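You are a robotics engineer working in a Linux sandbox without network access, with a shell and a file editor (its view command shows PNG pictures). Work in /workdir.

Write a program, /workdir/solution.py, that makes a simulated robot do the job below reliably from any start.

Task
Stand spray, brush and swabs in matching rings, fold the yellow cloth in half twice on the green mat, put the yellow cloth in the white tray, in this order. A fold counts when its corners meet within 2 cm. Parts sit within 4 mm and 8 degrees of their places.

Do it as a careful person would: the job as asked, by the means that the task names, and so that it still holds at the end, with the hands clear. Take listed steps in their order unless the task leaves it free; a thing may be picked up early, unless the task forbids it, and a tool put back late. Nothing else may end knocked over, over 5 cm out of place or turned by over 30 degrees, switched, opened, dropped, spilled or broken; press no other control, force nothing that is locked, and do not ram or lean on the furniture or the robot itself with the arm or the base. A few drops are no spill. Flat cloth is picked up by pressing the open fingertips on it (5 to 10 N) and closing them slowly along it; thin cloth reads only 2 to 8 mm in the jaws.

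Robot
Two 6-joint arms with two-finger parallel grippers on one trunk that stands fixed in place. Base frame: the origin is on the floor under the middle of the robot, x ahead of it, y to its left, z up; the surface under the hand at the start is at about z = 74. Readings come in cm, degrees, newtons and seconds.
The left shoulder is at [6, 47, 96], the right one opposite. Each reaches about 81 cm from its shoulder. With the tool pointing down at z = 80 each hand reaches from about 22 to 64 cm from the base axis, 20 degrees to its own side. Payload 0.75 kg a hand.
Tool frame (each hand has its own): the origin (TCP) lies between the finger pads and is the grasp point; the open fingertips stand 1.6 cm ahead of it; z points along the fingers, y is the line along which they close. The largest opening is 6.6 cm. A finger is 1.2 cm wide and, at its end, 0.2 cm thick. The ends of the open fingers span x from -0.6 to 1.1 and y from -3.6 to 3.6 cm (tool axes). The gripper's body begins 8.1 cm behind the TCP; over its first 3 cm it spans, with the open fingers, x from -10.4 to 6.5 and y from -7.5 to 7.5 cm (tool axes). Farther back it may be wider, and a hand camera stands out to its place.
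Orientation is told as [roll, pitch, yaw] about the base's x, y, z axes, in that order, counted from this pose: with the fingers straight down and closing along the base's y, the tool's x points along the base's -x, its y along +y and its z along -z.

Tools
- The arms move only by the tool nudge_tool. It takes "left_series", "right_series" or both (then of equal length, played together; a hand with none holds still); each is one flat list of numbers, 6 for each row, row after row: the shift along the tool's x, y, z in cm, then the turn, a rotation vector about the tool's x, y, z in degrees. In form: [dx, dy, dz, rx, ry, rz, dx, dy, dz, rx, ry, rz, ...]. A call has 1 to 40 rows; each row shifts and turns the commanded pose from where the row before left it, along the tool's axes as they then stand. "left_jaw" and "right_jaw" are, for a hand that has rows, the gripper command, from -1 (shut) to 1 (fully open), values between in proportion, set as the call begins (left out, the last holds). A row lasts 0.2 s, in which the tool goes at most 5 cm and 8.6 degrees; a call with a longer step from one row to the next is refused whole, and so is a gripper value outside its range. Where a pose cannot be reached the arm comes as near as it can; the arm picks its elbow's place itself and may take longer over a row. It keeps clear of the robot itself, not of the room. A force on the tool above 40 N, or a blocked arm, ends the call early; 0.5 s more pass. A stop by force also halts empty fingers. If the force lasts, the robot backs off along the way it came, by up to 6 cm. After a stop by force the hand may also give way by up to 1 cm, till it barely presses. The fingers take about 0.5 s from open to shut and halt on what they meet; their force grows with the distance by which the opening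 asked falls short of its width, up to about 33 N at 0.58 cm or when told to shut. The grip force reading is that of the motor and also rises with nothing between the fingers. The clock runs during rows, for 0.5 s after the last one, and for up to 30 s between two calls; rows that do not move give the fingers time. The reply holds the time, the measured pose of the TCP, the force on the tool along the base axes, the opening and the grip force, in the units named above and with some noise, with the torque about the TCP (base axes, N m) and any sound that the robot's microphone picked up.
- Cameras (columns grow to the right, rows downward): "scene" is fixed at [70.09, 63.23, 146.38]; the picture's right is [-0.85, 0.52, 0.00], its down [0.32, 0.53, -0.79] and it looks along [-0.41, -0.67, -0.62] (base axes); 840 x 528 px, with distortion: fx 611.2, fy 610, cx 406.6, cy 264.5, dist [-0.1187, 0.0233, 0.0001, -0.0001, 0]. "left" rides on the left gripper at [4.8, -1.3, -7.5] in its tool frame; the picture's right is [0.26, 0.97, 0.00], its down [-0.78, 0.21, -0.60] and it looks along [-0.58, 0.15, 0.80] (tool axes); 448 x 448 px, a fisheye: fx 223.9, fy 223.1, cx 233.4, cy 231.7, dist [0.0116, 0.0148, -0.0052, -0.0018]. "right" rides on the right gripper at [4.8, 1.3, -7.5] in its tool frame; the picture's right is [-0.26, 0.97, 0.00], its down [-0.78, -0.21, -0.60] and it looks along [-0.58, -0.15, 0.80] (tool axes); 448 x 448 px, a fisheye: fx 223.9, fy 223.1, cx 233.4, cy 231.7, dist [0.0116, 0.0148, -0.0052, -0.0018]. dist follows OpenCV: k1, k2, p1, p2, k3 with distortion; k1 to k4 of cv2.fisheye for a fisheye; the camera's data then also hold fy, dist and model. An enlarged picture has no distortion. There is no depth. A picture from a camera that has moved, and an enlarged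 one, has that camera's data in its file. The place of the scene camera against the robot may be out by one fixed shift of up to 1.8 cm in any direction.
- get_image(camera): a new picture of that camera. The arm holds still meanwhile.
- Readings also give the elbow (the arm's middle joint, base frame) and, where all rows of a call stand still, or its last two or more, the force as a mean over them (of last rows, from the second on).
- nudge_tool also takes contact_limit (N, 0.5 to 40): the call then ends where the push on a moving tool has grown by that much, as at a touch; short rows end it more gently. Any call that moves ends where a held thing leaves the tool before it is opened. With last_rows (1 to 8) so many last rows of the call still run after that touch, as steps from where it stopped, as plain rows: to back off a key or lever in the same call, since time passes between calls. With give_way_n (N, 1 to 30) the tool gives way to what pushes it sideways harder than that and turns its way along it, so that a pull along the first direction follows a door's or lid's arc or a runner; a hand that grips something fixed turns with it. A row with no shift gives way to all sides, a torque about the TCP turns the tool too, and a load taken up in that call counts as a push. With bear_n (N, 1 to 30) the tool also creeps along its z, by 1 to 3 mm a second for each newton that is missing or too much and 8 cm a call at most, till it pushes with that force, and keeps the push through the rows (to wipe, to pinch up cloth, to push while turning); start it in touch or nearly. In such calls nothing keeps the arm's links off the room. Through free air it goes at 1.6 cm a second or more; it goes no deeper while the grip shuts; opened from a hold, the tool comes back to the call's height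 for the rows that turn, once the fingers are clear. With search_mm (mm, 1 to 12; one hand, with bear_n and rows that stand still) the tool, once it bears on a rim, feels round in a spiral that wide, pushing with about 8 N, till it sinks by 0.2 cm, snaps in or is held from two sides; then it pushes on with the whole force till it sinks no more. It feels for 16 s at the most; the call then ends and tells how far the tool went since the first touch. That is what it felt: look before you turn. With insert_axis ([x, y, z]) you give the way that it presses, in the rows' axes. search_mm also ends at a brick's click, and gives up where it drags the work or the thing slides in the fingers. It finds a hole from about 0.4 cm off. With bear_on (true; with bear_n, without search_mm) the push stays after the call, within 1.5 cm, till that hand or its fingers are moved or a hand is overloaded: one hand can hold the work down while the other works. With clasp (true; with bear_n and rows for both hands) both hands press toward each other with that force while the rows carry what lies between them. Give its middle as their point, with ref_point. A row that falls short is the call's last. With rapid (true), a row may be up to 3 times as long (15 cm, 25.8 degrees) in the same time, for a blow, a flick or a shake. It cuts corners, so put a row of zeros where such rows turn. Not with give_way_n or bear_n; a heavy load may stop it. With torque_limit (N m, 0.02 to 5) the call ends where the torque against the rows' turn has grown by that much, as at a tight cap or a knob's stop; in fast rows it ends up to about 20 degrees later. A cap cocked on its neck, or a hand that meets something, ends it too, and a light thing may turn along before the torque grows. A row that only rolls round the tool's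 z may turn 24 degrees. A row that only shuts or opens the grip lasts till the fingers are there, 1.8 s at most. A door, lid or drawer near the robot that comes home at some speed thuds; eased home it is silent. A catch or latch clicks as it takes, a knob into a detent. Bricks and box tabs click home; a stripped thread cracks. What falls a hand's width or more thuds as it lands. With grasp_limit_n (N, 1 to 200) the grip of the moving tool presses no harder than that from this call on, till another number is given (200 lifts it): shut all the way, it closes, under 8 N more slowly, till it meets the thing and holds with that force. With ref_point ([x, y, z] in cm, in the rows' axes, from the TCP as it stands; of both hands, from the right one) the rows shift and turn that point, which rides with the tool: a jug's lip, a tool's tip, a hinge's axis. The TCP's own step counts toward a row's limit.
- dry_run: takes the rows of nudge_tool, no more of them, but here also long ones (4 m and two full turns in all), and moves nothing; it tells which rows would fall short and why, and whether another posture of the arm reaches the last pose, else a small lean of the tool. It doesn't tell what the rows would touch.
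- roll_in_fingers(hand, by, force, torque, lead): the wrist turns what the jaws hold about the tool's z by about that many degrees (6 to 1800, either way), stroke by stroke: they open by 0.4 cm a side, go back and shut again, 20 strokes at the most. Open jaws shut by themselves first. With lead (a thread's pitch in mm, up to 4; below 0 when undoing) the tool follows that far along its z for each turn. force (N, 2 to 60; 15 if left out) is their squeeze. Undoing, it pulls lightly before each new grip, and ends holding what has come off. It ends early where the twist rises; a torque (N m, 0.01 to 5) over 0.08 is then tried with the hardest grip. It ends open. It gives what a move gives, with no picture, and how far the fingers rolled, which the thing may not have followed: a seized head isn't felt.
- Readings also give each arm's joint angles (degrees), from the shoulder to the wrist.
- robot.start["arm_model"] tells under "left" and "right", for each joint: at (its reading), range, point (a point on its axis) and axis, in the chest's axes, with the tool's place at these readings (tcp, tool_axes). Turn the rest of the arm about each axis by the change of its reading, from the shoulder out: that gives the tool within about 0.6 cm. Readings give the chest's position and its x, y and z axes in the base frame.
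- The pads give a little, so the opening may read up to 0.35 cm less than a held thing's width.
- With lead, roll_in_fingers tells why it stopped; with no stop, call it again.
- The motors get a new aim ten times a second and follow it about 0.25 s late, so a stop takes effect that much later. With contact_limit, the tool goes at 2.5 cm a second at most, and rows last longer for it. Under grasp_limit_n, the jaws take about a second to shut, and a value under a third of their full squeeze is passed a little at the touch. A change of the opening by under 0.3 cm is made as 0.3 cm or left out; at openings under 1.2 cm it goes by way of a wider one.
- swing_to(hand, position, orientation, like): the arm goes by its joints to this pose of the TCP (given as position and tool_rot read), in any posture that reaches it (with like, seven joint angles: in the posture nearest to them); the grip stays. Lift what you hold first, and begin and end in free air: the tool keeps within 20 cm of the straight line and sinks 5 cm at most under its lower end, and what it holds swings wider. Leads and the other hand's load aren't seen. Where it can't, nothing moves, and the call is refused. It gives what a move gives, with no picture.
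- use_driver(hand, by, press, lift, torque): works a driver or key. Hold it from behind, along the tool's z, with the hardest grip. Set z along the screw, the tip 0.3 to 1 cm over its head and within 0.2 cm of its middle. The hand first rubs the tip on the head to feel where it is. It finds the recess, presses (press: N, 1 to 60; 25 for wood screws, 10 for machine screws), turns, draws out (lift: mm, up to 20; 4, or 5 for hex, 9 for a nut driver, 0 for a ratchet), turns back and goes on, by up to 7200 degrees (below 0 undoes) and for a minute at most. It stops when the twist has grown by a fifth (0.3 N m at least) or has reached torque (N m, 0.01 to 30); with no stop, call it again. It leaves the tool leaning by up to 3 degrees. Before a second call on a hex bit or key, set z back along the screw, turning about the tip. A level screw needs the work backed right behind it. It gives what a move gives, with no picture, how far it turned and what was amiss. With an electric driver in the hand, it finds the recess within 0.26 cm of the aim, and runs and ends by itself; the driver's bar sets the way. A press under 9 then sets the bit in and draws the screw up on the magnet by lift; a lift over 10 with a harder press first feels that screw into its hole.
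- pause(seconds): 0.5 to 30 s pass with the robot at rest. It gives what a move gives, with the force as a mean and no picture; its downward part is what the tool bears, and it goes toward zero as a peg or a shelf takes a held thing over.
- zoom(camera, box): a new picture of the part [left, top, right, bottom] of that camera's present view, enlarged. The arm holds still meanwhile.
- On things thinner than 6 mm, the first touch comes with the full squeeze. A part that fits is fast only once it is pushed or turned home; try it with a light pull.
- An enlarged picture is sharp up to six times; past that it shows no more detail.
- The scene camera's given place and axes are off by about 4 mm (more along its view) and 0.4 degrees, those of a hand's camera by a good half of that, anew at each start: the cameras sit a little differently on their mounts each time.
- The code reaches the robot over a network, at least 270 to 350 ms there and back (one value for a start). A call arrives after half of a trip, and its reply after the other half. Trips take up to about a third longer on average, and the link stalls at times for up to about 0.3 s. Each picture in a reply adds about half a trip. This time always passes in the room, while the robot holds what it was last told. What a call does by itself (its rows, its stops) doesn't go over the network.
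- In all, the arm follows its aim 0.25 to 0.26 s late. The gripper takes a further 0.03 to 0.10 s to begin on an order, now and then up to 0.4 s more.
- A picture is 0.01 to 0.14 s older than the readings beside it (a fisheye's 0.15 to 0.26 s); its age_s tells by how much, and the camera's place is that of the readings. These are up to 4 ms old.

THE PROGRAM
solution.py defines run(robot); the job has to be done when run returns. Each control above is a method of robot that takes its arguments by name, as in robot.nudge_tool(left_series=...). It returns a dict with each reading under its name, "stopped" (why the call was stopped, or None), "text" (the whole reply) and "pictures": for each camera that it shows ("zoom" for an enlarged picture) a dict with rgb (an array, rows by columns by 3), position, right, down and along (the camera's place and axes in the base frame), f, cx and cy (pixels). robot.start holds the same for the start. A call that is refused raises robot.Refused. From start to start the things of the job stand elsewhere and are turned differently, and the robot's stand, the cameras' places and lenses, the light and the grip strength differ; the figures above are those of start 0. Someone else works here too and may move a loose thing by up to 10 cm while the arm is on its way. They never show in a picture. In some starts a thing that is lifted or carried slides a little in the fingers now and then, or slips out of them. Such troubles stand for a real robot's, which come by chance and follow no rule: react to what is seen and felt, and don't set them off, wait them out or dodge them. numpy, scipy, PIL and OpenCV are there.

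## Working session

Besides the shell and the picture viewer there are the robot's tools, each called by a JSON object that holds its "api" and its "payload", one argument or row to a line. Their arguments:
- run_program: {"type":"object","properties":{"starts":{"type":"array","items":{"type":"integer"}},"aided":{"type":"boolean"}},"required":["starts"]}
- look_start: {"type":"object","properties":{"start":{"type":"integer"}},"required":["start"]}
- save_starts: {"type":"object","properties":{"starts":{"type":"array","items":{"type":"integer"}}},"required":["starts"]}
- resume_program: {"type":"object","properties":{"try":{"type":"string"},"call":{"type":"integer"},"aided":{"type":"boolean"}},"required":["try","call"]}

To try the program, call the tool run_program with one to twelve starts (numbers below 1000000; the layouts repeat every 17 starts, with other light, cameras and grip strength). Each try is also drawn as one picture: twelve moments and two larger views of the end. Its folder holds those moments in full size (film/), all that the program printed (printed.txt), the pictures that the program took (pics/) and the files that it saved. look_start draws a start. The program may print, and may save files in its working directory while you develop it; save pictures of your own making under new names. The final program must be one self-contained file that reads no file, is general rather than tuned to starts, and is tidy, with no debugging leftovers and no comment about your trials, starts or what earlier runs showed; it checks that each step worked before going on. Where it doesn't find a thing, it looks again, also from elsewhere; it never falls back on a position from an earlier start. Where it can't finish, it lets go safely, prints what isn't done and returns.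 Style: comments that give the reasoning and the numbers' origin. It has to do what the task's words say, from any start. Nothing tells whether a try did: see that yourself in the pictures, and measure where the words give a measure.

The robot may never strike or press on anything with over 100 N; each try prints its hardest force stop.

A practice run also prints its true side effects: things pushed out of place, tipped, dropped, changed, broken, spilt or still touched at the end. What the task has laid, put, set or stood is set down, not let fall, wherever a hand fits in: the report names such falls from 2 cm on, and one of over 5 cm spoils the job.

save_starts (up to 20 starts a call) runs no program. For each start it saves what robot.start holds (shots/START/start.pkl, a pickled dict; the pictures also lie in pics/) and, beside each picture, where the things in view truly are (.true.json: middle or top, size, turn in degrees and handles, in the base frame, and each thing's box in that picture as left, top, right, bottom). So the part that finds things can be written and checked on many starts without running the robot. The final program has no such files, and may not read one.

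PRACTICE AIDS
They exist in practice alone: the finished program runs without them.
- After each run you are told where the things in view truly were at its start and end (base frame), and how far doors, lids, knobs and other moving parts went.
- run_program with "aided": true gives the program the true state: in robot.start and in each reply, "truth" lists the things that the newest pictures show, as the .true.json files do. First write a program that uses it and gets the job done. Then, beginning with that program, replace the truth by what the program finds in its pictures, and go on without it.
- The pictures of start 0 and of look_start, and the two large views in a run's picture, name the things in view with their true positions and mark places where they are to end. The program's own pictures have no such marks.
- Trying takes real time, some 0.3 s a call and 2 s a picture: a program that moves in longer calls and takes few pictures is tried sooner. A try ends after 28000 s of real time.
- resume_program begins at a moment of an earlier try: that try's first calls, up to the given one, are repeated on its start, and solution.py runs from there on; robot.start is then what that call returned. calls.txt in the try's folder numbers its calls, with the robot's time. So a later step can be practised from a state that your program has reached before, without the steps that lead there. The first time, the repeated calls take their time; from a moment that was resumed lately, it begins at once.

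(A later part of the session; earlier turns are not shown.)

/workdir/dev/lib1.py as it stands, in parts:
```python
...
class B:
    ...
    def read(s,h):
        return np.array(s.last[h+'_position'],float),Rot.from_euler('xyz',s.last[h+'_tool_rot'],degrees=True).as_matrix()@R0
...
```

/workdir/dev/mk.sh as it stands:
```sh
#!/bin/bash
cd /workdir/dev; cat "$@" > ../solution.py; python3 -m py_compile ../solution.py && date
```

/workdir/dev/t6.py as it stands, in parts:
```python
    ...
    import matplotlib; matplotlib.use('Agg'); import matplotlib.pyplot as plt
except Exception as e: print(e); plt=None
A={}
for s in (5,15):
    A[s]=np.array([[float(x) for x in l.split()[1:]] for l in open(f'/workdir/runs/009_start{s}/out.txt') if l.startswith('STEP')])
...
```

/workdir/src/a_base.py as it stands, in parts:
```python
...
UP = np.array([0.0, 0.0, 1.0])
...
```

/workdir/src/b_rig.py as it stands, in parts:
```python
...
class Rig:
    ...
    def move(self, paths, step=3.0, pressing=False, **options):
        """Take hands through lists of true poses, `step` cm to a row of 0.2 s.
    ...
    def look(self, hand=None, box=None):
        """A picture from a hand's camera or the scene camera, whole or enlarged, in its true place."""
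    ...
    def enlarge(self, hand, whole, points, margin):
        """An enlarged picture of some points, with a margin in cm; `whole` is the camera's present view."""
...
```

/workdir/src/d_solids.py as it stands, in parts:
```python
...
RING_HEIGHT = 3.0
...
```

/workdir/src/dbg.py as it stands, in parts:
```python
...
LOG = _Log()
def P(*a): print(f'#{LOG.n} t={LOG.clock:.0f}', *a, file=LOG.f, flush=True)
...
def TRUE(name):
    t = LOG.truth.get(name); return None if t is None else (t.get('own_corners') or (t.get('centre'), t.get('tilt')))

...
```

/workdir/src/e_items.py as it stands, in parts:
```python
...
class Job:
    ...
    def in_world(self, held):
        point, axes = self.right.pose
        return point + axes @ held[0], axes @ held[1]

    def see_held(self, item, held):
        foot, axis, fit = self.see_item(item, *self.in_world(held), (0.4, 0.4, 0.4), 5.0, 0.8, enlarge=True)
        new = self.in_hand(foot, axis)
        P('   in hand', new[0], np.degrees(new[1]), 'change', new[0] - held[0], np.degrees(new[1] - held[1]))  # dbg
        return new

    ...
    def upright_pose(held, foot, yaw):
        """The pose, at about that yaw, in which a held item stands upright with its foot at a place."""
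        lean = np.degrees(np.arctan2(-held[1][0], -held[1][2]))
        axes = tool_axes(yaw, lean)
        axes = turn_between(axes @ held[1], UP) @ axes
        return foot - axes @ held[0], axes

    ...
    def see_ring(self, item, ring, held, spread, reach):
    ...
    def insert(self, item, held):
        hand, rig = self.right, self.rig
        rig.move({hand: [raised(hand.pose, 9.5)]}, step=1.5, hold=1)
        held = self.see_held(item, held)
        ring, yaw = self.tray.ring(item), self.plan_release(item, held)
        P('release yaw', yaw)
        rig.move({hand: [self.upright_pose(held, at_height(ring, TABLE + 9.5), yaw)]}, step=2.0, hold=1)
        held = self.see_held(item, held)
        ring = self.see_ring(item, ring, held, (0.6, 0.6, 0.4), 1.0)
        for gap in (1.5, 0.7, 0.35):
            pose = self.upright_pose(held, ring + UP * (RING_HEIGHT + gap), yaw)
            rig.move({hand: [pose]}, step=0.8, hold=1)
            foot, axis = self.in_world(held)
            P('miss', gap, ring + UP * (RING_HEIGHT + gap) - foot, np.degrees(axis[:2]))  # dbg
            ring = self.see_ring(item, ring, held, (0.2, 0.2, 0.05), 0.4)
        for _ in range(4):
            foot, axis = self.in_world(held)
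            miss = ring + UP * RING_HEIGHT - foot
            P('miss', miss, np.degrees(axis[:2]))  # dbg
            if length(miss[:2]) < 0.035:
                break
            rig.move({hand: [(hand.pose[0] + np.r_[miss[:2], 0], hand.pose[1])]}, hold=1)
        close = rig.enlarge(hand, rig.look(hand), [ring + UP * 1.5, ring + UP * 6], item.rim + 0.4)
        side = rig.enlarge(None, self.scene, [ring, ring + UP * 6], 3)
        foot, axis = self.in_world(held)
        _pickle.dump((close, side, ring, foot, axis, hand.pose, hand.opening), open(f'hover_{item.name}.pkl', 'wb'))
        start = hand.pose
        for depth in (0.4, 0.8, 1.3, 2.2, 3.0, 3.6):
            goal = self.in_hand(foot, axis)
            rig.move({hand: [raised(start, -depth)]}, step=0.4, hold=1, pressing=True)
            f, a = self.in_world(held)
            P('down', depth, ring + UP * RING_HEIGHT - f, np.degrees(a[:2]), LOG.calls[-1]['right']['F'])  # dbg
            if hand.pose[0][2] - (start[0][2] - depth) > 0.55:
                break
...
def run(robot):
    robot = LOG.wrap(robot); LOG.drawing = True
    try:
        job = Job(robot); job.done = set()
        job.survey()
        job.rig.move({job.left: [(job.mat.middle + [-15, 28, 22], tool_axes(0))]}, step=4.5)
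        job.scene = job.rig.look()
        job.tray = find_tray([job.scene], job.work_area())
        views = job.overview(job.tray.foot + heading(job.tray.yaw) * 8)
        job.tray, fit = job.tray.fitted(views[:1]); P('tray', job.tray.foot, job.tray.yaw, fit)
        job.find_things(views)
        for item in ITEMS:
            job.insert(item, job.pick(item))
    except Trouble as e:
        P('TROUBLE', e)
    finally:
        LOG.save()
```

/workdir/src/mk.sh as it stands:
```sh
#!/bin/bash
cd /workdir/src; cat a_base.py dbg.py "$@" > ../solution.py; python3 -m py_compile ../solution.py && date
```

```bash
cd /workdir/src; python3 - <<'E'
s=open('e_items.py').read()
s=s.replace("_pickle.dump((close, side,","_pickle.dump((vars(close), vars(side),")
s=s.replace("    except Trouble as e:\n        P('TROUBLE', e)\n","    except Exception as e:\n        import traceback; P('TROUBLE', traceback.format_exc()[-600:])\n")
open('e_items.py','w').write(s)
E
./mk.sh b_rig.py c_mat.py d_solids.py e_items.py; cd ../runs; cut -c1-200 012_start5/out.txt | tail -n +6;  cut -c1-200 012_start12/out.txt | tail -n +6
```

```text
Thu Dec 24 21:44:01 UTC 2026
#9 t=9 tray [ 52.02 -34.98  74.28] 0.23158933072055726 0.8469387755102041
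#9 t=9 found spray [ 72.6  -23.77  74.01] 0.78 0.79 ([72.9, -24.1, 79.6], 0)
#9 t=9 found brush [ 60.56 -27.97  73.71] 0.81 1.0 ([60.4, -28.3, 78.2], 0)
#9 t=9 found swabs [ 61.96 -41.47  73.63] 0.91 1.0 ([61.7, -41.7, 78.0], 0)
#9 t=9 plan spray (np.float64(1.6073788536651712), np.float64(19.224704619252286), 37, 1.1)
#11 t=16 see spray [ 73.25 -23.71  73.45] [ 0.16 -0.59] 0.92 ([72.9, -24.1, 79.6], 0)
#13 t=19 see spray [ 73.24 -23.86  73.54] [ 0.09 -0.65] 0.98 ([72.9, -24.1, 79.6], 0)
#14 t=21   miss r [-0.11 -0.28 -0.11] [0.1 0.  0.1]
#15 t=22   miss r [-0.08  0.14  0.53] [ 0.2 -0.1  0. ]
#17 t=23 see spray [ 73.13 -23.93  73.77] [ 0.   -0.61] 1.0 ([72.9, -24.1, 79.6], 0)
#17 t=23   miss r [ 0.21 -0.    0.83] [-0.  -0.7 -0.2]
#18 t=25   miss r [-0.06  0.05  0.02] [ 0.2  0.1 -0.3]
#18 t=25 at grip r [ 72.85 -24.1   80.23] [ -0.3 -37.   19.7] gap 5.39 lag [0.68 0.39 3.21] F [-1.3, -1.2, -3.2]
#19 t=28 gripped r [ 72.98 -24.06  80.66] [ -0.3 -37.3  19.7] gap 3.07 lag [0.55 0.35 2.78] F [6.0, 2.3, 0.2]
#22 t=30   zoom changes [-0.06  0.01  0.23] [-0.12  0.08  0.  ]
#22 t=30 see spray [ 72.85 -23.87  83.34] [ 0.68 -0.74] 0.95 ([72.6, -24.1, 89.1], 0)
#22 t=30    in hand [3.86 0.16 5.36] [-35.01  -1.1  -45.34] change [-0.17  0.06 -0.24] [-0.31 -0.84  0.25]
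#22 t=30 release yaw -2.9702640548386974
#25 t=35   zoom changes [-0.19  0.07  0.28] [-0.36 -0.3  -0.01]
#25 t=35 see spray [ 52.01 -28.4   83.53] [-1.08 -0.21] 0.98 ([51.5, -28.3, 89.2], 0)
#25 t=35    in hand [4.   0.15 5.41] [-34.52  -1.14 -45.72] change [ 0.14 -0.01  0.05] [ 0.49 -0.05 -0.38]
#27 t=35 ring spray [ 52.31 -28.66  74.32] 0.91
#27 t=35 ring spray [ 52.28 -28.62  74.46] 0.95
#28 t=40 miss 1.5 [-0.25  0.07 -0.25] [-0.46  0.08]
#30 t=40 ring spray [ 52.32 -28.73  74.43] 0.89
#30 t=40 ring spray [ 52.32 -28.72  74.43] 0.95
#31 t=42 miss 0.7 [-0.02 -0.05 -0.02] [ 0.13 -0.11]
#33 t=42 ring spray [ 52.32 -28.77  74.4 ] 0.9
#33 t=42 ring spray [ 52.34 -28.75  74.41] 0.9
#34 t=45 miss 0.35 [ 0.   -0.07  0.04] [ 0.13 -0.11]
#36 t=45 ring spray [ 52.32 -28.76  74.39] 0.84
#36 t=45 ring spray [ 52.34 -28.73  74.41] 0.86
#36 t=45 miss [ 0.   -0.05 -0.3 ] [ 0.13 -0.11]
#37 t=47 miss [-0.06 -0.   -0.31] [-0.17  0.06]
#38 t=49 miss [ 0.09 -0.04 -0.26] [0.04 0.05]
#39 t=50 miss [-0.1  -0.15 -0.41] [-0.27 -0.09]
#9 t=11 tray [ 52.06 -24.92  74.62] -0.3305806369415685 0.8129251700680272
#9 t=11 found spray [ 67.84 -30.56  74.09] 0.44 0.67 ([67.5, -30.7, 79.6], 0)
#9 t=11 found brush [ 62.71 -31.39  73.82] 0.61 1.0 ([62.3, -31.6, 78.2], 0)
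#9 t=11 found swabs [ 63.42 -17.27  73.94] 0.77 1.0 ([62.9, -17.7, 78.0], 0)
#9 t=11 plan spray (np.float64(1.502275783161682), np.float64(14.88833692891582), 25, 1.1)
#11 t=17 see spray [ 67.84 -30.48  73.78] [-0.08  0.31] 0.72 ([67.5, -30.7, 79.6], 0)
#13 t=20 see spray [ 67.67 -30.47  73.73] [-0.18  0.34] 0.76 ([67.5, -30.7, 79.6], 0)
#14 t=22   miss r [-0.    0.03 -0.03] [-0.1  0.1  0.1]
#14 t=22   miss r [-0.    0.03 -0.03] [-0.1  0.1  0.1]
#15 t=22 see spray [ 67.5  -30.47  73.83] [-0.15  0.13] 0.56 ([67.5, -30.7, 79.6], 0)
#15 t=22   miss r [-0.17  0.03  0.07] [-0.1  0.1  0.1]
#16 t=24   miss r [-0.07 -0.02  0.21] [ 0.1 -0.   0.2]
#17 t=25 at grip r [ 67.09 -30.48  80.14] [  0.4 -24.7  14.5] gap 5.4 lag [ 0.32 -0.05  2.06] F [8.5, 2.1, -2.0]
#18 t=27 gripped r [ 67.   -30.62  80.09] [  0.2 -24.3  14.7] gap 3.08 lag [0.41 0.09 2.11] F [8.9, 3.0, 0.1]
#21 t=29   zoom changes [-0.1   0.02  0.27] [ 0.25 -0.31 -0.  ]
#21 t=29 see spray [ 67.38 -30.58  83.49] [0.72 0.22] 0.97 ([67.4, -30.8, 88.9], 1)
#21 t=29    in hand [ 1.92 -0.    5.6 ] [-23.87   0.07 -52.09] change [-0.17  0.01 -0.33] [-0.32 -0.15  0.14]
#21 t=29 release yaw 31.891076709269438
#24 t=34   zoom changes [-0.14 -0.03  0.32] [-2.59  0.18 -0.02]
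#24 t=34 see spray [ 52.24 -18.5   83.49] [-1.78 -0.34] 0.94 ([52.3, -18.8, 88.8], 1)
#24 t=34    in hand [1.98 0.04 5.61] [-22.52   0.11 -52.69] change [0.06 0.05 0.01] [ 1.35  0.05 -0.6 ]
#26 t=34 ring spray [ 51.86 -18.1   74.72] 0.9
#26 t=34 ring spray [ 51.85 -18.08  74.81] 0.89
#27 t=38 miss 1.5 [ 0.15 -0.06 -0.06] [-0.19  0.12]
#29 t=38 ring spray [ 51.79 -18.13  74.78] 0.81
#29 t=38 ring spray [ 51.79 -18.11  74.73] 0.79
#30 t=40 miss 0.7 [-0.05 -0.08  0.01] [ 0.11 -0.35]
#32 t=40 ring spray [ 51.81 -18.2   74.7 ] 0.86
#32 t=40 ring spray [ 51.83 -18.17  74.68] 0.81
#33 t=43 miss 0.35 [-0.04  0.07 -0.09] [0.12 0.2 ]
#35 t=43 ring spray [ 51.79 -18.17  74.65] 0.82
#35 t=43 ring spray [ 51.81 -18.13  74.65] 0.84
#35 t=43 miss [-0.06  0.11 -0.47] [0.12 0.2 ]
#36 t=45 miss [ 0.05 -0.02 -0.41] [0.17 0.13]
#37 t=46 miss [ 0.02 -0.04 -0.45] [0.21 0.05]
#38 t=47 miss [-0.12 -0.08 -0.47] [-0.04 -0.11]
```

```bash
cd /workdir/src; python3 - <<'E'
s=open('e_items.py').read()
a=s.index("        for gap in (1.5, 0.7, 0.35):"); b=s.index("        rig.enlarge(None, self.scene, [ring, ring + UP * 6], 3)\n        self.see_held")
s=s[:a]+'''        offs = [(0, 0), (.15, 0), (0, .15), (-.15, 0), (0, -.15), (.28, 0), (0, .28), (-.28, 0), (0, -.28)] + [(0, 0)] * 5
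        for k, off in enumerate(offs):
            off = np.r_[off, 0]
            rig.move({hand: [self.upright_pose(held, ring + off + UP * (RING_HEIGHT + 2.2), yaw)]}, step=0.8, hold=1)
            if k: held = self.see_held(item, held)
            rig.move({hand: [self.upright_pose(held, ring + off + UP * (RING_HEIGHT + 1.1), yaw)]}, step=0.5, hold=1)
            ring = self.see_ring(item, ring, held, (0.3, 0.3, 0.05), 0.5)
            rig.move({hand: [self.upright_pose(held, ring + off + UP * (RING_HEIGHT + 0.25), yaw)]}, step=0.3, hold=1)
            foot, axis = self.in_world(held)
            if k in (0, 1, 2):
                close = rig.enlarge(hand, rig.look(hand), [ring + UP * 1.5, ring + UP * 6], item.rim + 0.4)
                side = rig.enlarge(None, self.scene, [ring, ring + UP * 6], 3)
                _pickle.dump((vars(close), vars(side), ring, foot, axis, hand.pose, hand.opening), open(f'hover_{item.name}_{k}.pkl', 'wb'))
            rig.move({hand: [self.upright_pose(held, ring + off + UP * (RING_HEIGHT - 0.7), yaw)]}, step=0.2, hold=1, pressing=True)
            f, a = self.in_world(held)
            P('TRY', item.name, off[:2], foot - ring - UP * RING_HEIGHT, f - ring - UP * RING_HEIGHT, LOG.calls[-1]['right']['F'], TRUE('white tray'))
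            if k >= 9 and (f - ring)[2] < RING_HEIGHT - 0.45: break
        rig.move({hand: [self.upright_pose(held, ring - UP * 0.3, yaw)]}, step=0.3, hold=1, pressing=True)
        f, a = self.in_world(held); P('HOME', f - ring)
'''+s[b:]
open('e_try.py','w').write(s)
E
./mk.sh b_rig.py c_mat.py d_solids.py e_try.py
```

```text
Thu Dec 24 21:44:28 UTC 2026
```

{"api": "run_program", "payload": {
  "starts": [5,7,12],
  "aided": true
}}

```text
start 5: the program ran to its end; ended at 419 s after 342 calls; force stops 0; side effects: none; picture: runs/013_start5/film.png
truly, at the start (base frame, cm): screen spray middle [72.9, -24.1, 79.6], turned 88.0 degrees; dust brush middle [60.4, -28.3, 78.2], turned -36.0 degrees; swab tube middle [61.7, -41.7, 78.0], turned 133.0 degrees; yellow cloth middle [48.7, -3.0, 74.3], its own corners [[29.2, 10.5, 74.3], [35.2, -21.3, 74.3], [67.0, -16.0, 74.3], [61.1, 15.8, 74.3]], 100% lying open; green mat top [47.3, -2.0, 74.2], turned 90.0 degrees; white tray top [39.1, -35.0, 74.4], turned 90.0 degrees; white tray middle [41.8, -35.0, 75.7], turned -90.0 degrees; battery cell middle [34.8, -53.0, 75.5], turned -90.0 degrees; battery cell middle [38.8, -53.0, 75.5], turned 90.0 degrees; battery cell middle [42.8, -53.0, 75.5], turned 90.0 degrees; battery cell middle [46.8, -53.0, 75.5], turned -90.0 degrees; cell rest middle [44.8, -53.0, 74.5], turned -90.0 degrees; battery cell middle [50.8, -53.0, 75.5], turned -90.0 degrees; battery cell middle [54.8, -53.0, 75.5], turned 90.0 degrees
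truly, at the end (base frame, cm): screen spray middle [50.8, -29.1, 80.0], turned 63.0 degrees; dust brush middle [50.8, -35.8, 78.6], turned -85.0 degrees; swab tube middle [50.6, -42.0, 78.4], turned 169.0 degrees; yellow cloth middle [48.7, -3.0, 74.3], its own corners [[29.2, 10.5, 74.3], [35.2, -21.3, 74.3], [67.0, -16.0, 74.3], [61.1, 15.8, 74.3]], 100% lying open; green mat top [47.3, -2.0, 74.2], turned 90.0 degrees; white tray top [37.9, -35.3, 74.4], turned 89.0 degrees; battery cell middle [46.8, -53.0, 75.5], turned -90.0 degrees; battery cell middle [50.8, -53.0, 75.5], turned -90.0 degrees; battery cell middle [42.8, -53.0, 75.5], turned 90.0 degrees; cell rest middle [44.8, -53.0, 74.5], turned -90.0 degrees; battery cell middle [54.8, -53.0, 75.5], turned 90.0 degrees; white tray middle [40.6, -35.4, 75.7], turned -91.0 degrees; battery cell middle [38.8, -53.0, 75.5], turned 90.0 degrees; battery cell middle [34.8, -53.0, 75.5], turned -90.0 degrees; upper battery shell middle [56.3, -74.0, 74.7], turned -90.0 degrees; port board middle [48.8, 48.8, 75.6], turned -90.0 degrees

start 7: the program ran to its end; ended at 413 s after 346 calls; force stops 0; side effects: none; picture: runs/013_start7/film.png
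truly, at the start (base frame, cm): screen spray middle [67.1, -28.9, 79.6], turned -89.0 degrees; dust brush middle [61.1, -39.8, 78.2], turned 88.0 degrees; swab tube middle [60.5, -25.8, 78.0], turned -92.0 degrees; yellow cloth middle [49.2, 7.8, 74.3], its own corners [[32.6, 24.6, 74.3], [32.7, -7.7, 74.3], [65.0, -8.3, 74.3], [64.9, 24.0, 74.3]], 100% lying open; green mat top [47.3, 8.0, 74.2], turned 90.0 degrees; white tray top [39.1, -25.0, 74.4], turned 90.0 degrees; battery cell middle [34.8, -43.0, 75.5], turned -90.0 degrees; battery cell middle [38.8, -43.0, 75.5], turned 90.0 degrees; battery cell middle [42.8, -43.0, 75.5], turned 90.0 degrees; white tray middle [41.8, -25.0, 75.7], turned -90.0 degrees; battery cell middle [46.8, -43.0, 75.5], turned -90.0 degrees; cell rest middle [44.8, -43.0, 74.5], turned -90.0 degrees; battery cell middle [50.8, -43.0, 75.5], turned -90.0 degrees; battery cell middle [54.8, -43.0, 75.5], turned 90.0 degrees
truly, at the end (base frame, cm): screen spray middle [50.4, -19.9, 80.0], turned -66.0 degrees; dust brush middle [50.2, -26.5, 78.6], turned 120.0 degrees; swab tube middle [56.9, -30.2, 75.4], turned -92.0 degrees; yellow cloth middle [49.2, 7.8, 74.3], its own corners [[32.6, 24.6, 74.3], [32.7, -7.7, 74.3], [65.0, -8.3, 74.3], [64.9, 24.0, 74.3]], 100% lying open; green mat top [47.3, 8.0, 74.2], turned 90.0 degrees; white tray top [37.3, -26.0, 74.4], turned 88.0 degrees; battery cell middle [50.8, -43.0, 75.5], turned -90.0 degrees; battery cell middle [46.8, -43.0, 75.5], turned -90.0 degrees; battery cell middle [54.8, -43.0, 75.5], turned 90.0 degrees; battery cell middle [42.8, -43.0, 75.5], turned 90.0 degrees; cell rest middle [44.8, -43.0, 74.5], turned -90.0 degrees; battery cell middle [38.8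, -43.0, 75.5], turned 90.0 degrees; white tray middle [40.0, -26.1, 75.7], turned -92.0 degrees; battery cell middle [34.8, -43.0, 75.5], turned -90.0 degrees; lower battery shell middle [44.8, -64.0, 74.6], turned -90.0 degrees; upper battery shell middle [56.3, -64.0, 74.7], turned -90.0 degrees

start 12: the program ran to its end; ended at 407 s after 347 calls; force stops 0; side effects: none; picture: runs/013_start12/film.png
truly, at the start (base frame, cm): screen spray middle [67.5, -30.7, 79.6], turned 66.0 degrees; dust brush middle [62.3, -31.6, 78.2], turned 88.0 degrees; swab tube middle [62.9, -17.7, 78.0], turned 175.0 degrees; yellow cloth middle [49.0, 7.6, 74.3], its own corners [[30.0, 21.7, 74.3], [34.9, -10.2, 74.3], [66.9, -5.9, 74.3], [62.0, 26.0, 74.3]], 100% lying open; green mat top [47.3, 8.0, 74.2], turned 90.0 degrees; white tray top [39.1, -25.0, 74.4], turned 90.0 degrees; minus contact middle [35.6, -83.1, 75.5], turned -90.0 degrees; bridge contact middle [42.2, -83.1, 75.5], turned -90.0 degrees; contact rest middle [44.8, -85.5, 74.5], turned -90.0 degrees; lower battery shell middle [44.8, -64.0, 74.6], turned -90.0 degrees; white tray middle [41.8, -25.0, 75.7], turned -90.0 degrees
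truly, at the end (base frame, cm): screen spray middle [51.0, -19.0, 80.0], turned 83.0 degrees; dust brush middle [51.0, -25.6, 78.6], turned 113.0 degrees; swab tube middle [59.7, -26.1, 75.4], turned -81.0 degrees; yellow cloth middle [49.0, 7.6, 74.3], its own corners [[30.0, 21.7, 74.3], [34.9, -10.2, 74.3], [66.9, -5.9, 74.3], [62.0, 26.0, 74.3]], 100% lying open; green mat top [47.3, 8.0, 74.2], turned 90.0 degrees; white tray top [38.1, -25.4, 74.4], turned 90.0 degrees; battery cell middle [46.8, -43.0, 75.5], turned -90.0 degrees; battery cell middle [50.8, -43.0, 75.5], turned -90.0 degrees; battery cell middle [42.8, -43.0, 75.5], turned 90.0 degrees; cell rest middle [44.8, -43.0, 74.5], turned -90.0 degrees; battery cell middle [54.8, -43.0, 75.5], turned 90.0 degrees; battery cell middle [38.8, -43.0, 75.5], turned 90.0 degrees; white tray middle [40.8, -25.4, 75.7], turned -90.0 degrees; battery cell middle [34.8, -43.0, 75.5], turned -90.0 degrees; lower battery shell middle [44.8, -64.0, 74.6], turned -90.0 degrees; upper battery shell middle [56.3, -64.0, 74.7], turned -90.0 degrees
```

```bash
cd /workdir; ls; ls src dev runs; grep -E 'TRY|HOME|RESULT|TROUBLE|BLOCKED' runs/013_start*/out.txt | head -100
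```

```text
__pycache__
dev
pics
runs
shots
solution.py
src
start0
summ.py
dev:
cam.py
e1.py
e2.py
e3.py
e4.py
e5.py
e6.py
e7.py
fit.py
lib0.py
lib1.py
mk.sh
mont.py
ortho.py
t1.py
t10.py
t2.py
t3.py
t4.py
t5.py
t6.py
t7.py
t8.py
t9.py
v.sh

runs:
002_start0
003_start0
004_start0
005_start0
005_start10
005_start17
005_start3
006_start0
006_start102
006_start119
006_start136
006_start153
006_start17
006_start170
006_start187
006_start34
006_start51
006_start68
006_start85
007_start0
007_start102
007_start119
007_start136
007_start153
007_start17
007_start170
007_start187
007_start34
007_start51
007_start68
007_start85
008_start1
008_start15
008_start5
008_start6
009_start15
009_start5
010_start5
010_start7
011_start0
011_start2
011_start4
012_start12
012_start5
012_start7
012_start8
013_start12
013_start5
013_start7

src:
a_base.py
b_rig.py
c_mat.py
d_solids.py
dbg.py
e_items.py
e_try.py
mk.sh
x_lag.py
runs/013_start12/out.txt:#35 t=46 TRY spray [0 0] [-0.21  0.15  0.25] [ 0.01 -0.09 -0.7 ] [-0.5, 0.8, 1.3] ([41.8, -25.0, 75.7], 0)
runs/013_start12/out.txt:#46 t=57 TRY spray [0.15 0.  ] [0.12 0.07 0.38] [ 0.13 -0.14 -0.78] [-2.4, -0.1, 1.3] ([41.8, -25.1, 75.7], 0)
runs/013_start12/out.txt:#57 t=68 TRY spray [0.   0.15] [0.   0.03 0.19] [ 0.05  0.16 -0.69] [1.3, 0.2, 1.0] ([41.8, -25.1, 75.7], 0)
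runs/013_start12/out.txt:#65 t=77 TRY spray [-0.15  0.  ] [-0.31 -0.16  0.09] [-0.05  0.1  -0.65] [-2.6, -2.2, 1.0] ([41.7, -25.1, 75.7], 0)
runs/013_start12/out.txt:#73 t=86 TRY spray [ 0.   -0.15] [-0.01 -0.18  0.13] [-0.02 -0.04 -0.67] [0.4, -0.5, 2.0] ([41.6, -25.1, 75.7], 0)
runs/013_start12/out.txt:#81 t=96 TRY spray [0.28 0.  ] [0.45 0.19 0.38] [ 0.3   0.05 -0.05] [-2.7, -0.3, 9.3] ([41.6, -25.2, 75.7], 0)
runs/013_start12/out.txt:#89 t=105 TRY spray [0.   0.28] [-0.07  0.27  0.33] [0.39 0.62 0.05] [0.1, -1.5, 8.7] ([41.6, -25.1, 75.7], 0)
runs/013_start12/out.txt:#97 t=114 TRY spray [-0.28  0.  ] [-0.2  -0.19  0.29] [-0.43  0.08 -0.84] [-0.1, -0.8, 1.1] ([41.4, -25.2, 75.7], 0)
runs/013_start12/out.txt:#105 t=124 TRY spray [ 0.   -0.28] [-0.07 -0.19  0.3 ] [ 0.06 -0.09 -0.63] [-2.0, -1.0, 0.0] ([41.3, -25.2, 75.7], 0)
runs/013_start12/out.txt:#113 t=133 TRY spray [0 0] [ 0.11 -0.03  0.26] [ 0.03  0.01 -0.78] [1.3, -0.7, 2.4] ([41.2, -25.3, 75.7], 0)
runs/013_start12/out.txt:#114 t=136 HOME [0.07 0.13 0.04]
runs/013_start12/out.txt:#121 t=144 RESULT spray ([51.4, -18.7, 80.0], 0) ([41.3, -25.2, 75.7], 0)
runs/013_start12/out.txt:#149 t=178 TRY brush [0 0] [ 0.05 -0.14  0.2 ] [-0.02  0.07 -0.65] [1.6, -0.5, 2.9] ([41.3, -25.2, 75.7], 0)
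runs/013_start12/out.txt:#160 t=189 TRY brush [0.15 0.  ] [0.21 0.11 0.27] [ 0.43  0.13 -0.05] [-1.3, 1.9, 9.1] ([41.2, -25.2, 75.7], 0)
runs/013_start12/out.txt:#171 t=200 TRY brush [0.   0.15] [-0.01  0.1   0.3 ] [ 0.    0.13 -0.75] [1.7, -0.1, 1.5] ([41.2, -25.2, 75.7], 0)
runs/013_start12/out.txt:#179 t=209 TRY brush [-0.15  0.  ] [-0.15 -0.08  0.32] [-0.06  0.05 -0.63] [2.1, -0.6, 1.7] ([41.2, -25.2, 75.7], 0)
runs/013_start12/out.txt:#187 t=218 TRY brush [ 0.   -0.15] [-0.12 -0.2   0.06] [ 0.06 -0.01 -0.5 ] [0.8, 1.4, 1.6] ([41.0, -25.2, 75.7], 0)
runs/013_start12/out.txt:#195 t=228 TRY brush [0.28 0.  ] [0.27 0.03 0.22] [ 0.49  0.13 -0.07] [-1.5, -0.4, 11.3] ([41.0, -25.3, 75.7], 0)
runs/013_start12/out.txt:#203 t=237 TRY brush [0.   0.28] [-0.05  0.27  0.34] [ 0.27  0.55 -0.03] [-0.7, -1.2, 8.0] ([41.0, -25.3, 75.7], 0)
runs/013_start12/out.txt:#211 t=246 TRY brush [-0.28  0.  ] [-0.26 -0.05  0.31] [-0.1  -0.03 -0.59] [2.3, 1.1, 2.6] ([41.0, -25.3, 75.7], 0)
runs/013_start12/out.txt:#219 t=256 TRY brush [ 0.   -0.28] [-0.04 -0.22  0.25] [-0.03 -0.19 -0.67] [1.5, 2.0, 2.1] ([40.9, -25.4, 75.7], 0)
runs/013_start12/out.txt:#227 t=265 TRY brush [0 0] [-0.14  0.05  0.12] [-0.01 -0.03 -0.67] [1.2, 1.1, 1.7] ([40.8, -25.4, 75.7], 0)
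runs/013_start12/out.txt:#228 t=268 HOME [ 0.07  0.01 -0.06]
runs/013_start12/out.txt:#235 t=276 RESULT brush ([51.0, -25.6, 78.6], 0) ([40.8, -25.4, 75.7], 0)
runs/013_start12/out.txt:#261 t=308 TRY swabs [0 0] [0.21 0.06 0.51] [0.5 0.3 0.4] [-2.8, -0.9, 15.9] ([40.8, -25.4, 75.7], 0)
runs/013_start12/out.txt:#272 t=319 TRY swabs [0.15 0.  ] [0.26 0.13 0.52] [0.63 0.32 0.42] [-2.6, -0.3, 15.8] ([40.8, -25.4, 75.7], 0)
runs/013_start12/out.txt:#283 t=330 TRY swabs [0.   0.15] [0.11 0.   0.33] [0.53 0.47 0.22] [-2.9, -0.3, 9.1] ([40.8, -25.4, 75.7], 0)
runs/013_start12/out.txt:#291 t=340 TRY swabs [-0.15  0.  ] [-0.2  -0.09  0.23] [ 0.24  0.13 -0.18] [0.2, -0.2, 5.3] ([40.8, -25.4, 75.7], 0)
runs/013_start12/out.txt:#299 t=349 TRY swabs [ 0.   -0.15] [-0.02 -0.06  0.36] [ 0.19  0.06 -0.26] [-4.6, 0.4, 5.8] ([40.8, -25.4, 75.7], 0)
runs/013_start12/out.txt:#307 t=358 TRY swabs [0.28 0.  ] [ 0.24 -0.07  0.29] [ 0.51  0.19 -0.36] [-4.2, 0.0, 5.8] ([40.8, -25.4, 75.7], 0)
runs/013_start12/out.txt:#315 t=367 TRY swabs [0.   0.28] [0.   0.31 0.22] [ 0.05  0.27 -0.7 ] [-3.5, 0.3, 2.7] ([40.8, -25.4, 75.7], 0)
runs/013_start12/out.txt:#323 t=377 TRY swabs [-0.28  0.  ] [-0.29  0.08  0.25] [-0.15  0.09 -0.39] [-2.9, 0.8, 4.5] ([40.8, -25.4, 75.7], 0)
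runs/013_start12/out.txt:#331 t=386 TRY swabs [ 0.   -0.28] [ 0.   -0.18  0.34] [ 0.1  -0.09 -0.34] [-4.2, 0.6, 4.9] ([40.8, -25.4, 75.7], 0)
runs/013_start12/out.txt:#339 t=396 TRY swabs [0 0] [ 0.07 -0.02  0.27] [-0.02  0.08 -0.7 ] [-2.6, -0.1, 2.8] ([40.8, -25.4, 75.7], 0)
runs/013_start12/out.txt:#340 t=399 HOME [ 0.    0.13 -0.3 ]
runs/013_start12/out.txt:#347 t=406 RESULT swabs ([59.7, -26.1, 75.4], 90) ([40.8, -25.4, 75.7], 0)
runs/013_start5/out.txt:#36 t=48 TRY spray [0 0] [ 0.1  -0.17  0.26] [-0.1   0.01 -0.68] [0.9, 0.3, 2.2] ([41.8, -35.0, 75.7], 0)
runs/013_start5/out.txt:#47 t=59 TRY spray [0.15 0.  ] [ 0.15 -0.07  0.38] [ 0.08 -0.03 -0.59] [2.2, 0.5, 0.8] ([41.8, -35.0, 75.7], 0)
runs/013_start5/out.txt:#58 t=71 TRY spray [0.   0.15] [0.12 0.23 0.36] [ 0.15  0.07 -0.57] [2.0, -0.1, 1.7] ([41.7, -35.0, 75.7], 0)
runs/013_start5/out.txt:#66 t=81 TRY spray [-0.15  0.  ] [-0.03  0.02  0.23] [-0.02 -0.01 -0.56] [2.7, 0.4, 2.4] ([41.7, -35.0, 75.7], 0)
runs/013_start5/out.txt:#74 t=91 TRY spray [ 0.   -0.15] [-0.02 -0.19  0.31] [ 0.08 -0.04 -0.45] [0.7, 0.4, 1.5] ([41.7, -35.0, 75.7], 0)
runs/013_start5/out.txt:#82 t=101 TRY spray [0.28 0.  ] [0.33 0.05 0.29] [ 0.18 -0.09 -0.64] [-0.9, 0.2, 1.3] ([41.7, -35.0, 75.7], 0)
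runs/013_start5/out.txt:#90 t=111 TRY spray [0.   0.28] [-0.02  0.38  0.24] [ 0.27  0.27 -0.03] [-1.4, -0.6, 8.7] ([41.6, -35.1, 75.7], 0)
runs/013_start5/out.txt:#98 t=120 TRY spray [-0.28  0.  ] [-0.32 -0.14  0.4 ] [0.16 0.09 0.07] [-4.3, -3.2, 7.5] ([41.6, -35.0, 75.7], 0)
runs/013_start5/out.txt:#106 t=130 TRY spray [ 0.   -0.28] [ 0.04 -0.31  0.22] [ 0.37 -0.2   0.11] [-1.0, -0.8, 10.8] ([41.6, -35.0, 75.7], 0)
runs/013_start5/out.txt:#114 t=140 TRY spray [0 0] [-0.27  0.06  0.22] [ 0.07 -0.03 -0.59] [-3.5, -1.2, 1.0] ([41.6, -35.0, 75.7], 0)
runs/013_start5/out.txt:#115 t=143 HOME [ 0.21 -0.03  0.04]
runs/013_start5/out.txt:#122 t=151 RESULT spray ([51.6, -28.6, 80.0], 0) ([41.5, -35.0, 75.7], 0)
runs/013_start5/out.txt:#146 t=184 TRY brush [0 0] [ 0.05 -0.01  0.26] [ 0.01  0.02 -0.63] [2.2, 0.8, 1.0] ([41.5, -35.0, 75.7], 0)
runs/013_start5/out.txt:#157 t=195 TRY brush [0.15 0.  ] [0.06 0.04 0.25] [ 0.08 -0.   -0.67] [0.2, 1.8, 2.4] ([41.4, -35.1, 75.7], 0)
runs/013_start5/out.txt:#168 t=206 TRY brush [0.   0.15] [0.05 0.11 0.19] [ 0.08  0.07 -0.62] [0.9, 0.5, 1.7] ([41.3, -35.2, 75.7], 0)
runs/013_start5/out.txt:#176 t=216 TRY brush [-0.15  0.  ] [-0.02 -0.07  0.26] [-0.06 -0.05 -0.47] [3.4, 1.5, 2.4] ([41.1, -35.2, 75.7], 0)
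runs/013_start5/out.txt:#184 t=226 TRY brush [ 0.   -0.15] [ 0.03 -0.11  0.27] [-0.04 -0.13 -0.68] [1.5, 0.6, 0.8] ([40.7, -35.3, 75.7], 0)
runs/013_start5/out.txt:#192 t=236 TRY brush [0.28 0.  ] [ 0.54 -0.08  0.29] [ 0.65  0.07 -0.04] [-1.0, -1.0, 9.6] ([40.6, -35.4, 75.7], 0)
runs/013_start5/out.txt:#200 t=246 TRY brush [0.   0.28] [-0.01  0.26  0.23] [ 0.17  0.42 -0.11] [-2.9, -1.0, 12.4] ([40.6, -35.4, 75.7], 0)
runs/013_start5/out.txt:#208 t=255 TRY brush [-0.28  0.  ] [-0.37  0.12  0.19] [-0.23  0.22 -0.02] [-4.0, -0.6, 11.5] ([40.6, -35.4, 75.7], 0)
runs/013_start5/out.txt:#216 t=265 TRY brush [ 0.   -0.28] [-0.03 -0.3   0.16] [ 0.09 -0.01 -0.36] [1.6, 1.0, 2.3] ([40.6, -35.4, 75.7], 0)
runs/013_start5/out.txt:#224 t=274 TRY brush [0 0] [ 0.05 -0.06  0.19] [ 0.06 -0.02 -0.46] [2.0, -0.2, 2.2] ([40.5, -35.4, 75.7], 0)
runs/013_start5/out.txt:#225 t=278 HOME [0.16 0.03 0.18]
runs/013_start5/out.txt:#232 t=285 RESULT brush ([50.7, -35.9, 78.6], 0) ([40.5, -35.4, 75.7], 0)
runs/013_start5/out.txt:#256 t=316 TRY swabs [0 0] [0.   0.14 0.35] [0.36 0.21 0.09] [-3.8, 0.6, 13.1] ([40.5, -35.4, 75.7], 0)
runs/013_start5/out.txt:#267 t=327 TRY swabs [0.15 0.  ] [ 0.12 -0.    0.21] [0.68 0.14 0.18] [-6.0, -0.3, 11.5] ([40.5, -35.4, 75.7], 0)
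runs/013_start5/out.txt:#278 t=338 TRY swabs [0.   0.15] [-0.04  0.21  0.32] [0.29 0.29 0.04] [-1.9, 0.2, 11.1] ([40.5, -35.4, 75.7], 0)
runs/013_start5/out.txt:#286 t=348 TRY swabs [-0.15  0.  ] [-0.11  0.1   0.32] [0.2  0.17 0.27] [-3.8, 0.6, 16.0] ([40.5, -35.4, 75.7], 0)
runs/013_start5/out.txt:#294 t=358 TRY swabs [ 0.   -0.15] [-0.18 -0.02  0.16] [ 0.23 -0.08  0.14] [-6.2, -0.4, 13.9] ([40.5, -35.4, 75.7], 0)
runs/013_start5/out.txt:#302 t=368 TRY swabs [0.28 0.  ] [0.13 0.05 0.17] [0.57 0.14 0.11] [-6.1, 1.2, 13.2] ([40.5, -35.4, 75.7], 0)
runs/013_start5/out.txt:#310 t=377 TRY swabs [0.   0.28] [0.12 0.21 0.14] [0.34 0.32 0.08] [-0.5, -1.3, 9.8] ([40.6, -35.4, 75.7], 0)
runs/013_start5/out.txt:#318 t=387 TRY swabs [-0.28  0.  ] [-0.24 -0.01  0.35] [0.02 0.06 0.05] [-1.9, 0.3, 10.3] ([40.6, -35.4, 75.7], 0)
runs/013_start5/out.txt:#326 t=397 TRY swabs [ 0.   -0.28] [ 0.09 -0.49  0.24] [ 0.33 -0.24  0.06] [-2.5, -1.1, 10.4] ([40.6, -35.4, 75.7], 0)
runs/013_start5/out.txt:#334 t=407 TRY swabs [0 0] [-0.03  0.01  0.25] [ 0.1   0.15 -0.72] [-3.5, 0.0, 2.2] ([40.6, -35.4, 75.7], 0)
runs/013_start5/out.txt:#335 t=410 HOME [0.18 0.11 0.07]
runs/013_start5/out.txt:#342 t=418 RESULT swabs ([50.6, -42.0, 78.4], 0) ([40.6, -35.4, 75.7], 0)
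runs/013_start7/out.txt:#35 t=44 TRY spray [0 0] [-0.05  0.04  0.32] [ 0.08 -0.03 -0.79] [0.7, 0.6, 1.1] ([41.8, -25.0, 75.7], 0)
runs/013_start7/out.txt:#46 t=56 TRY spray [0.15 0.  ] [0.3  0.06 0.31] [-0.03  0.06 -0.72] [1.4, 1.7, 2.4] ([41.8, -25.0, 75.7], 0)
runs/013_start7/out.txt:#57 t=67 TRY spray [0.   0.15] [0.12 0.13 0.19] [ 0.24  0.29 -0.18] [-1.4, -3.3, 9.4] ([41.6, -25.1, 75.7], 0)
runs/013_start7/out.txt:#65 t=77 TRY spray [-0.15  0.  ] [-0.07  0.04  0.53] [-0.08  0.09 -0.52] [2.6, 0.9, 1.9] ([41.5, -25.1, 75.7], 0)
runs/013_start7/out.txt:#73 t=86 TRY spray [ 0.   -0.15] [ 0.09 -0.16  0.37] [ 0.08 -0.05 -0.58] [1.9, 1.0, 2.1] ([41.4, -25.2, 75.7], 0)
runs/013_start7/out.txt:#81 t=96 TRY spray [0.28 0.  ] [0.31 0.05 0.32] [ 0.25  0.01 -0.62] [1.2, 1.5, 2.0] ([41.2, -25.3, 75.7], 0)
runs/013_start7/out.txt:#89 t=106 TRY spray [0.   0.28] [-0.07  0.29  0.26] [ 0.13  0.19 -0.69] [0.2, 0.7, 1.9] ([41.1, -25.4, 75.7], 0)
runs/013_start7/out.txt:#97 t=115 TRY spray [-0.28  0.  ] [-0.27 -0.06  0.22] [-0.13 -0.01 -0.59] [1.4, -0.1, 2.0] ([40.8, -25.5, 75.7], 0)
runs/013_start7/out.txt:#105 t=125 TRY spray [ 0.   -0.28] [ 0.01 -0.22  0.24] [ 0.33 -0.08 -0.06] [0.7, -0.2, 8.8] ([40.8, -25.5, 75.7], 0)
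runs/013_start7/out.txt:#113 t=134 TRY spray [0 0] [0.06 0.01 0.44] [ 0.02  0.04 -0.91] [0.5, 1.4, 1.7] ([40.8, -25.5, 75.7], 0)
runs/013_start7/out.txt:#114 t=137 HOME [0.19 0.14 0.01]
runs/013_start7/out.txt:#121 t=145 RESULT spray ([50.9, -19.0, 80.0], 0) ([40.8, -25.5, 75.7], 0)
runs/013_start7/out.txt:#147 t=179 TRY brush [0 0] [0.13 0.09 0.41] [0.41 0.22 0.38] [-1.9, -1.7, 14.2] ([40.8, -25.5, 75.7], 0)
runs/013_start7/out.txt:#158 t=190 TRY brush [0.15 0.  ] [ 0.2  -0.12  0.25] [ 0.16  0.05 -0.42] [-5.9, -2.5, 1.9] ([40.8, -25.5, 75.7], 0)
runs/013_start7/out.txt:#169 t=201 TRY brush [0.   0.15] [0.01 0.09 0.22] [ 0.03  0.16 -0.71] [0.0, -0.7, 1.6] ([40.8, -25.5, 75.7], 0)
runs/013_start7/out.txt:#177 t=210 TRY brush [-0.15  0.  ] [-0.07  0.06  0.19] [-0.1  -0.08 -0.59] [-0.4, -0.5, 1.2] ([40.6, -25.6, 75.7], 0)
runs/013_start7/out.txt:#185 t=220 TRY brush [ 0.   -0.15] [-0.   -0.04  0.33] [ 0.04 -0.07 -0.66] [0.9, 0.4, 2.2] ([40.4, -25.7, 75.7], 0)
runs/013_start7/out.txt:#193 t=230 TRY brush [0.28 0.  ] [0.23 0.09 0.16] [ 0.24  0.02 -0.63] [-6.3, -1.1, 2.2] ([40.3, -25.8, 75.7], 0)
runs/013_start7/out.txt:#201 t=239 TRY brush [0.   0.28] [-0.12  0.27  0.  ] [ 0.2   0.38 -0.08] [-3.5, -1.7, 8.3] ([40.3, -25.8, 75.7], 0)
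runs/013_start7/out.txt:#209 t=249 TRY brush [-0.28  0.  ] [-0.22  0.09  0.4 ] [ 0.02  0.02 -0.59] [3.1, -0.1, 2.3] ([40.3, -25.8, 75.7], 0)
runs/013_start7/out.txt:#217 t=258 TRY brush [ 0.   -0.28] [-0.16 -0.37  0.23] [ 0.23 -0.2  -0.11] [-2.9, -1.9, 8.8] ([40.3, -25.8, 75.7], 0)
runs/013_start7/out.txt:#225 t=267 TRY brush [0 0] [-0.02 -0.03  0.23] [-0.03  0.1  -0.64] [0.7, -0.2, 2.6] ([40.3, -25.8, 75.7], 0)
runs/013_start7/out.txt:#226 t=270 HOME [ 0.08  0.11 -0.09]
runs/013_start7/out.txt:#233 t=279 RESULT brush ([50.4, -26.1, 78.6], 0) ([40.3, -25.8, 75.7], 0)
runs/013_start7/out.txt:#260 t=312 TRY swabs [0 0] [ 0.23 -0.03  0.57] [0.53 0.26 0.47] [-1.8, -1.5, 16.5] ([40.3, -25.8, 75.7], 0)
runs/013_start7/out.txt:#271 t=323 TRY swabs [0.15 0.  ] [ 0.26 -0.04  0.57] [0.7  0.28 0.49] [-1.8, 0.1, 13.4] ([40.3, -25.8, 75.7], 0)
runs/013_start7/out.txt:#282 t=334 TRY swabs [0.   0.15] [-0.04  0.19  0.42] [0.42 0.32 0.34] [-4.3, -0.1, 13.7] ([40.3, -25.8, 75.7], 0)
runs/013_start7/out.txt:#290 t=344 TRY swabs [-0.15  0.  ] [-0.13 -0.04  0.45] [0.5  0.36 0.33] [-4.2, -1.4, 13.2] ([40.3, -25.8, 75.7], 0)
```

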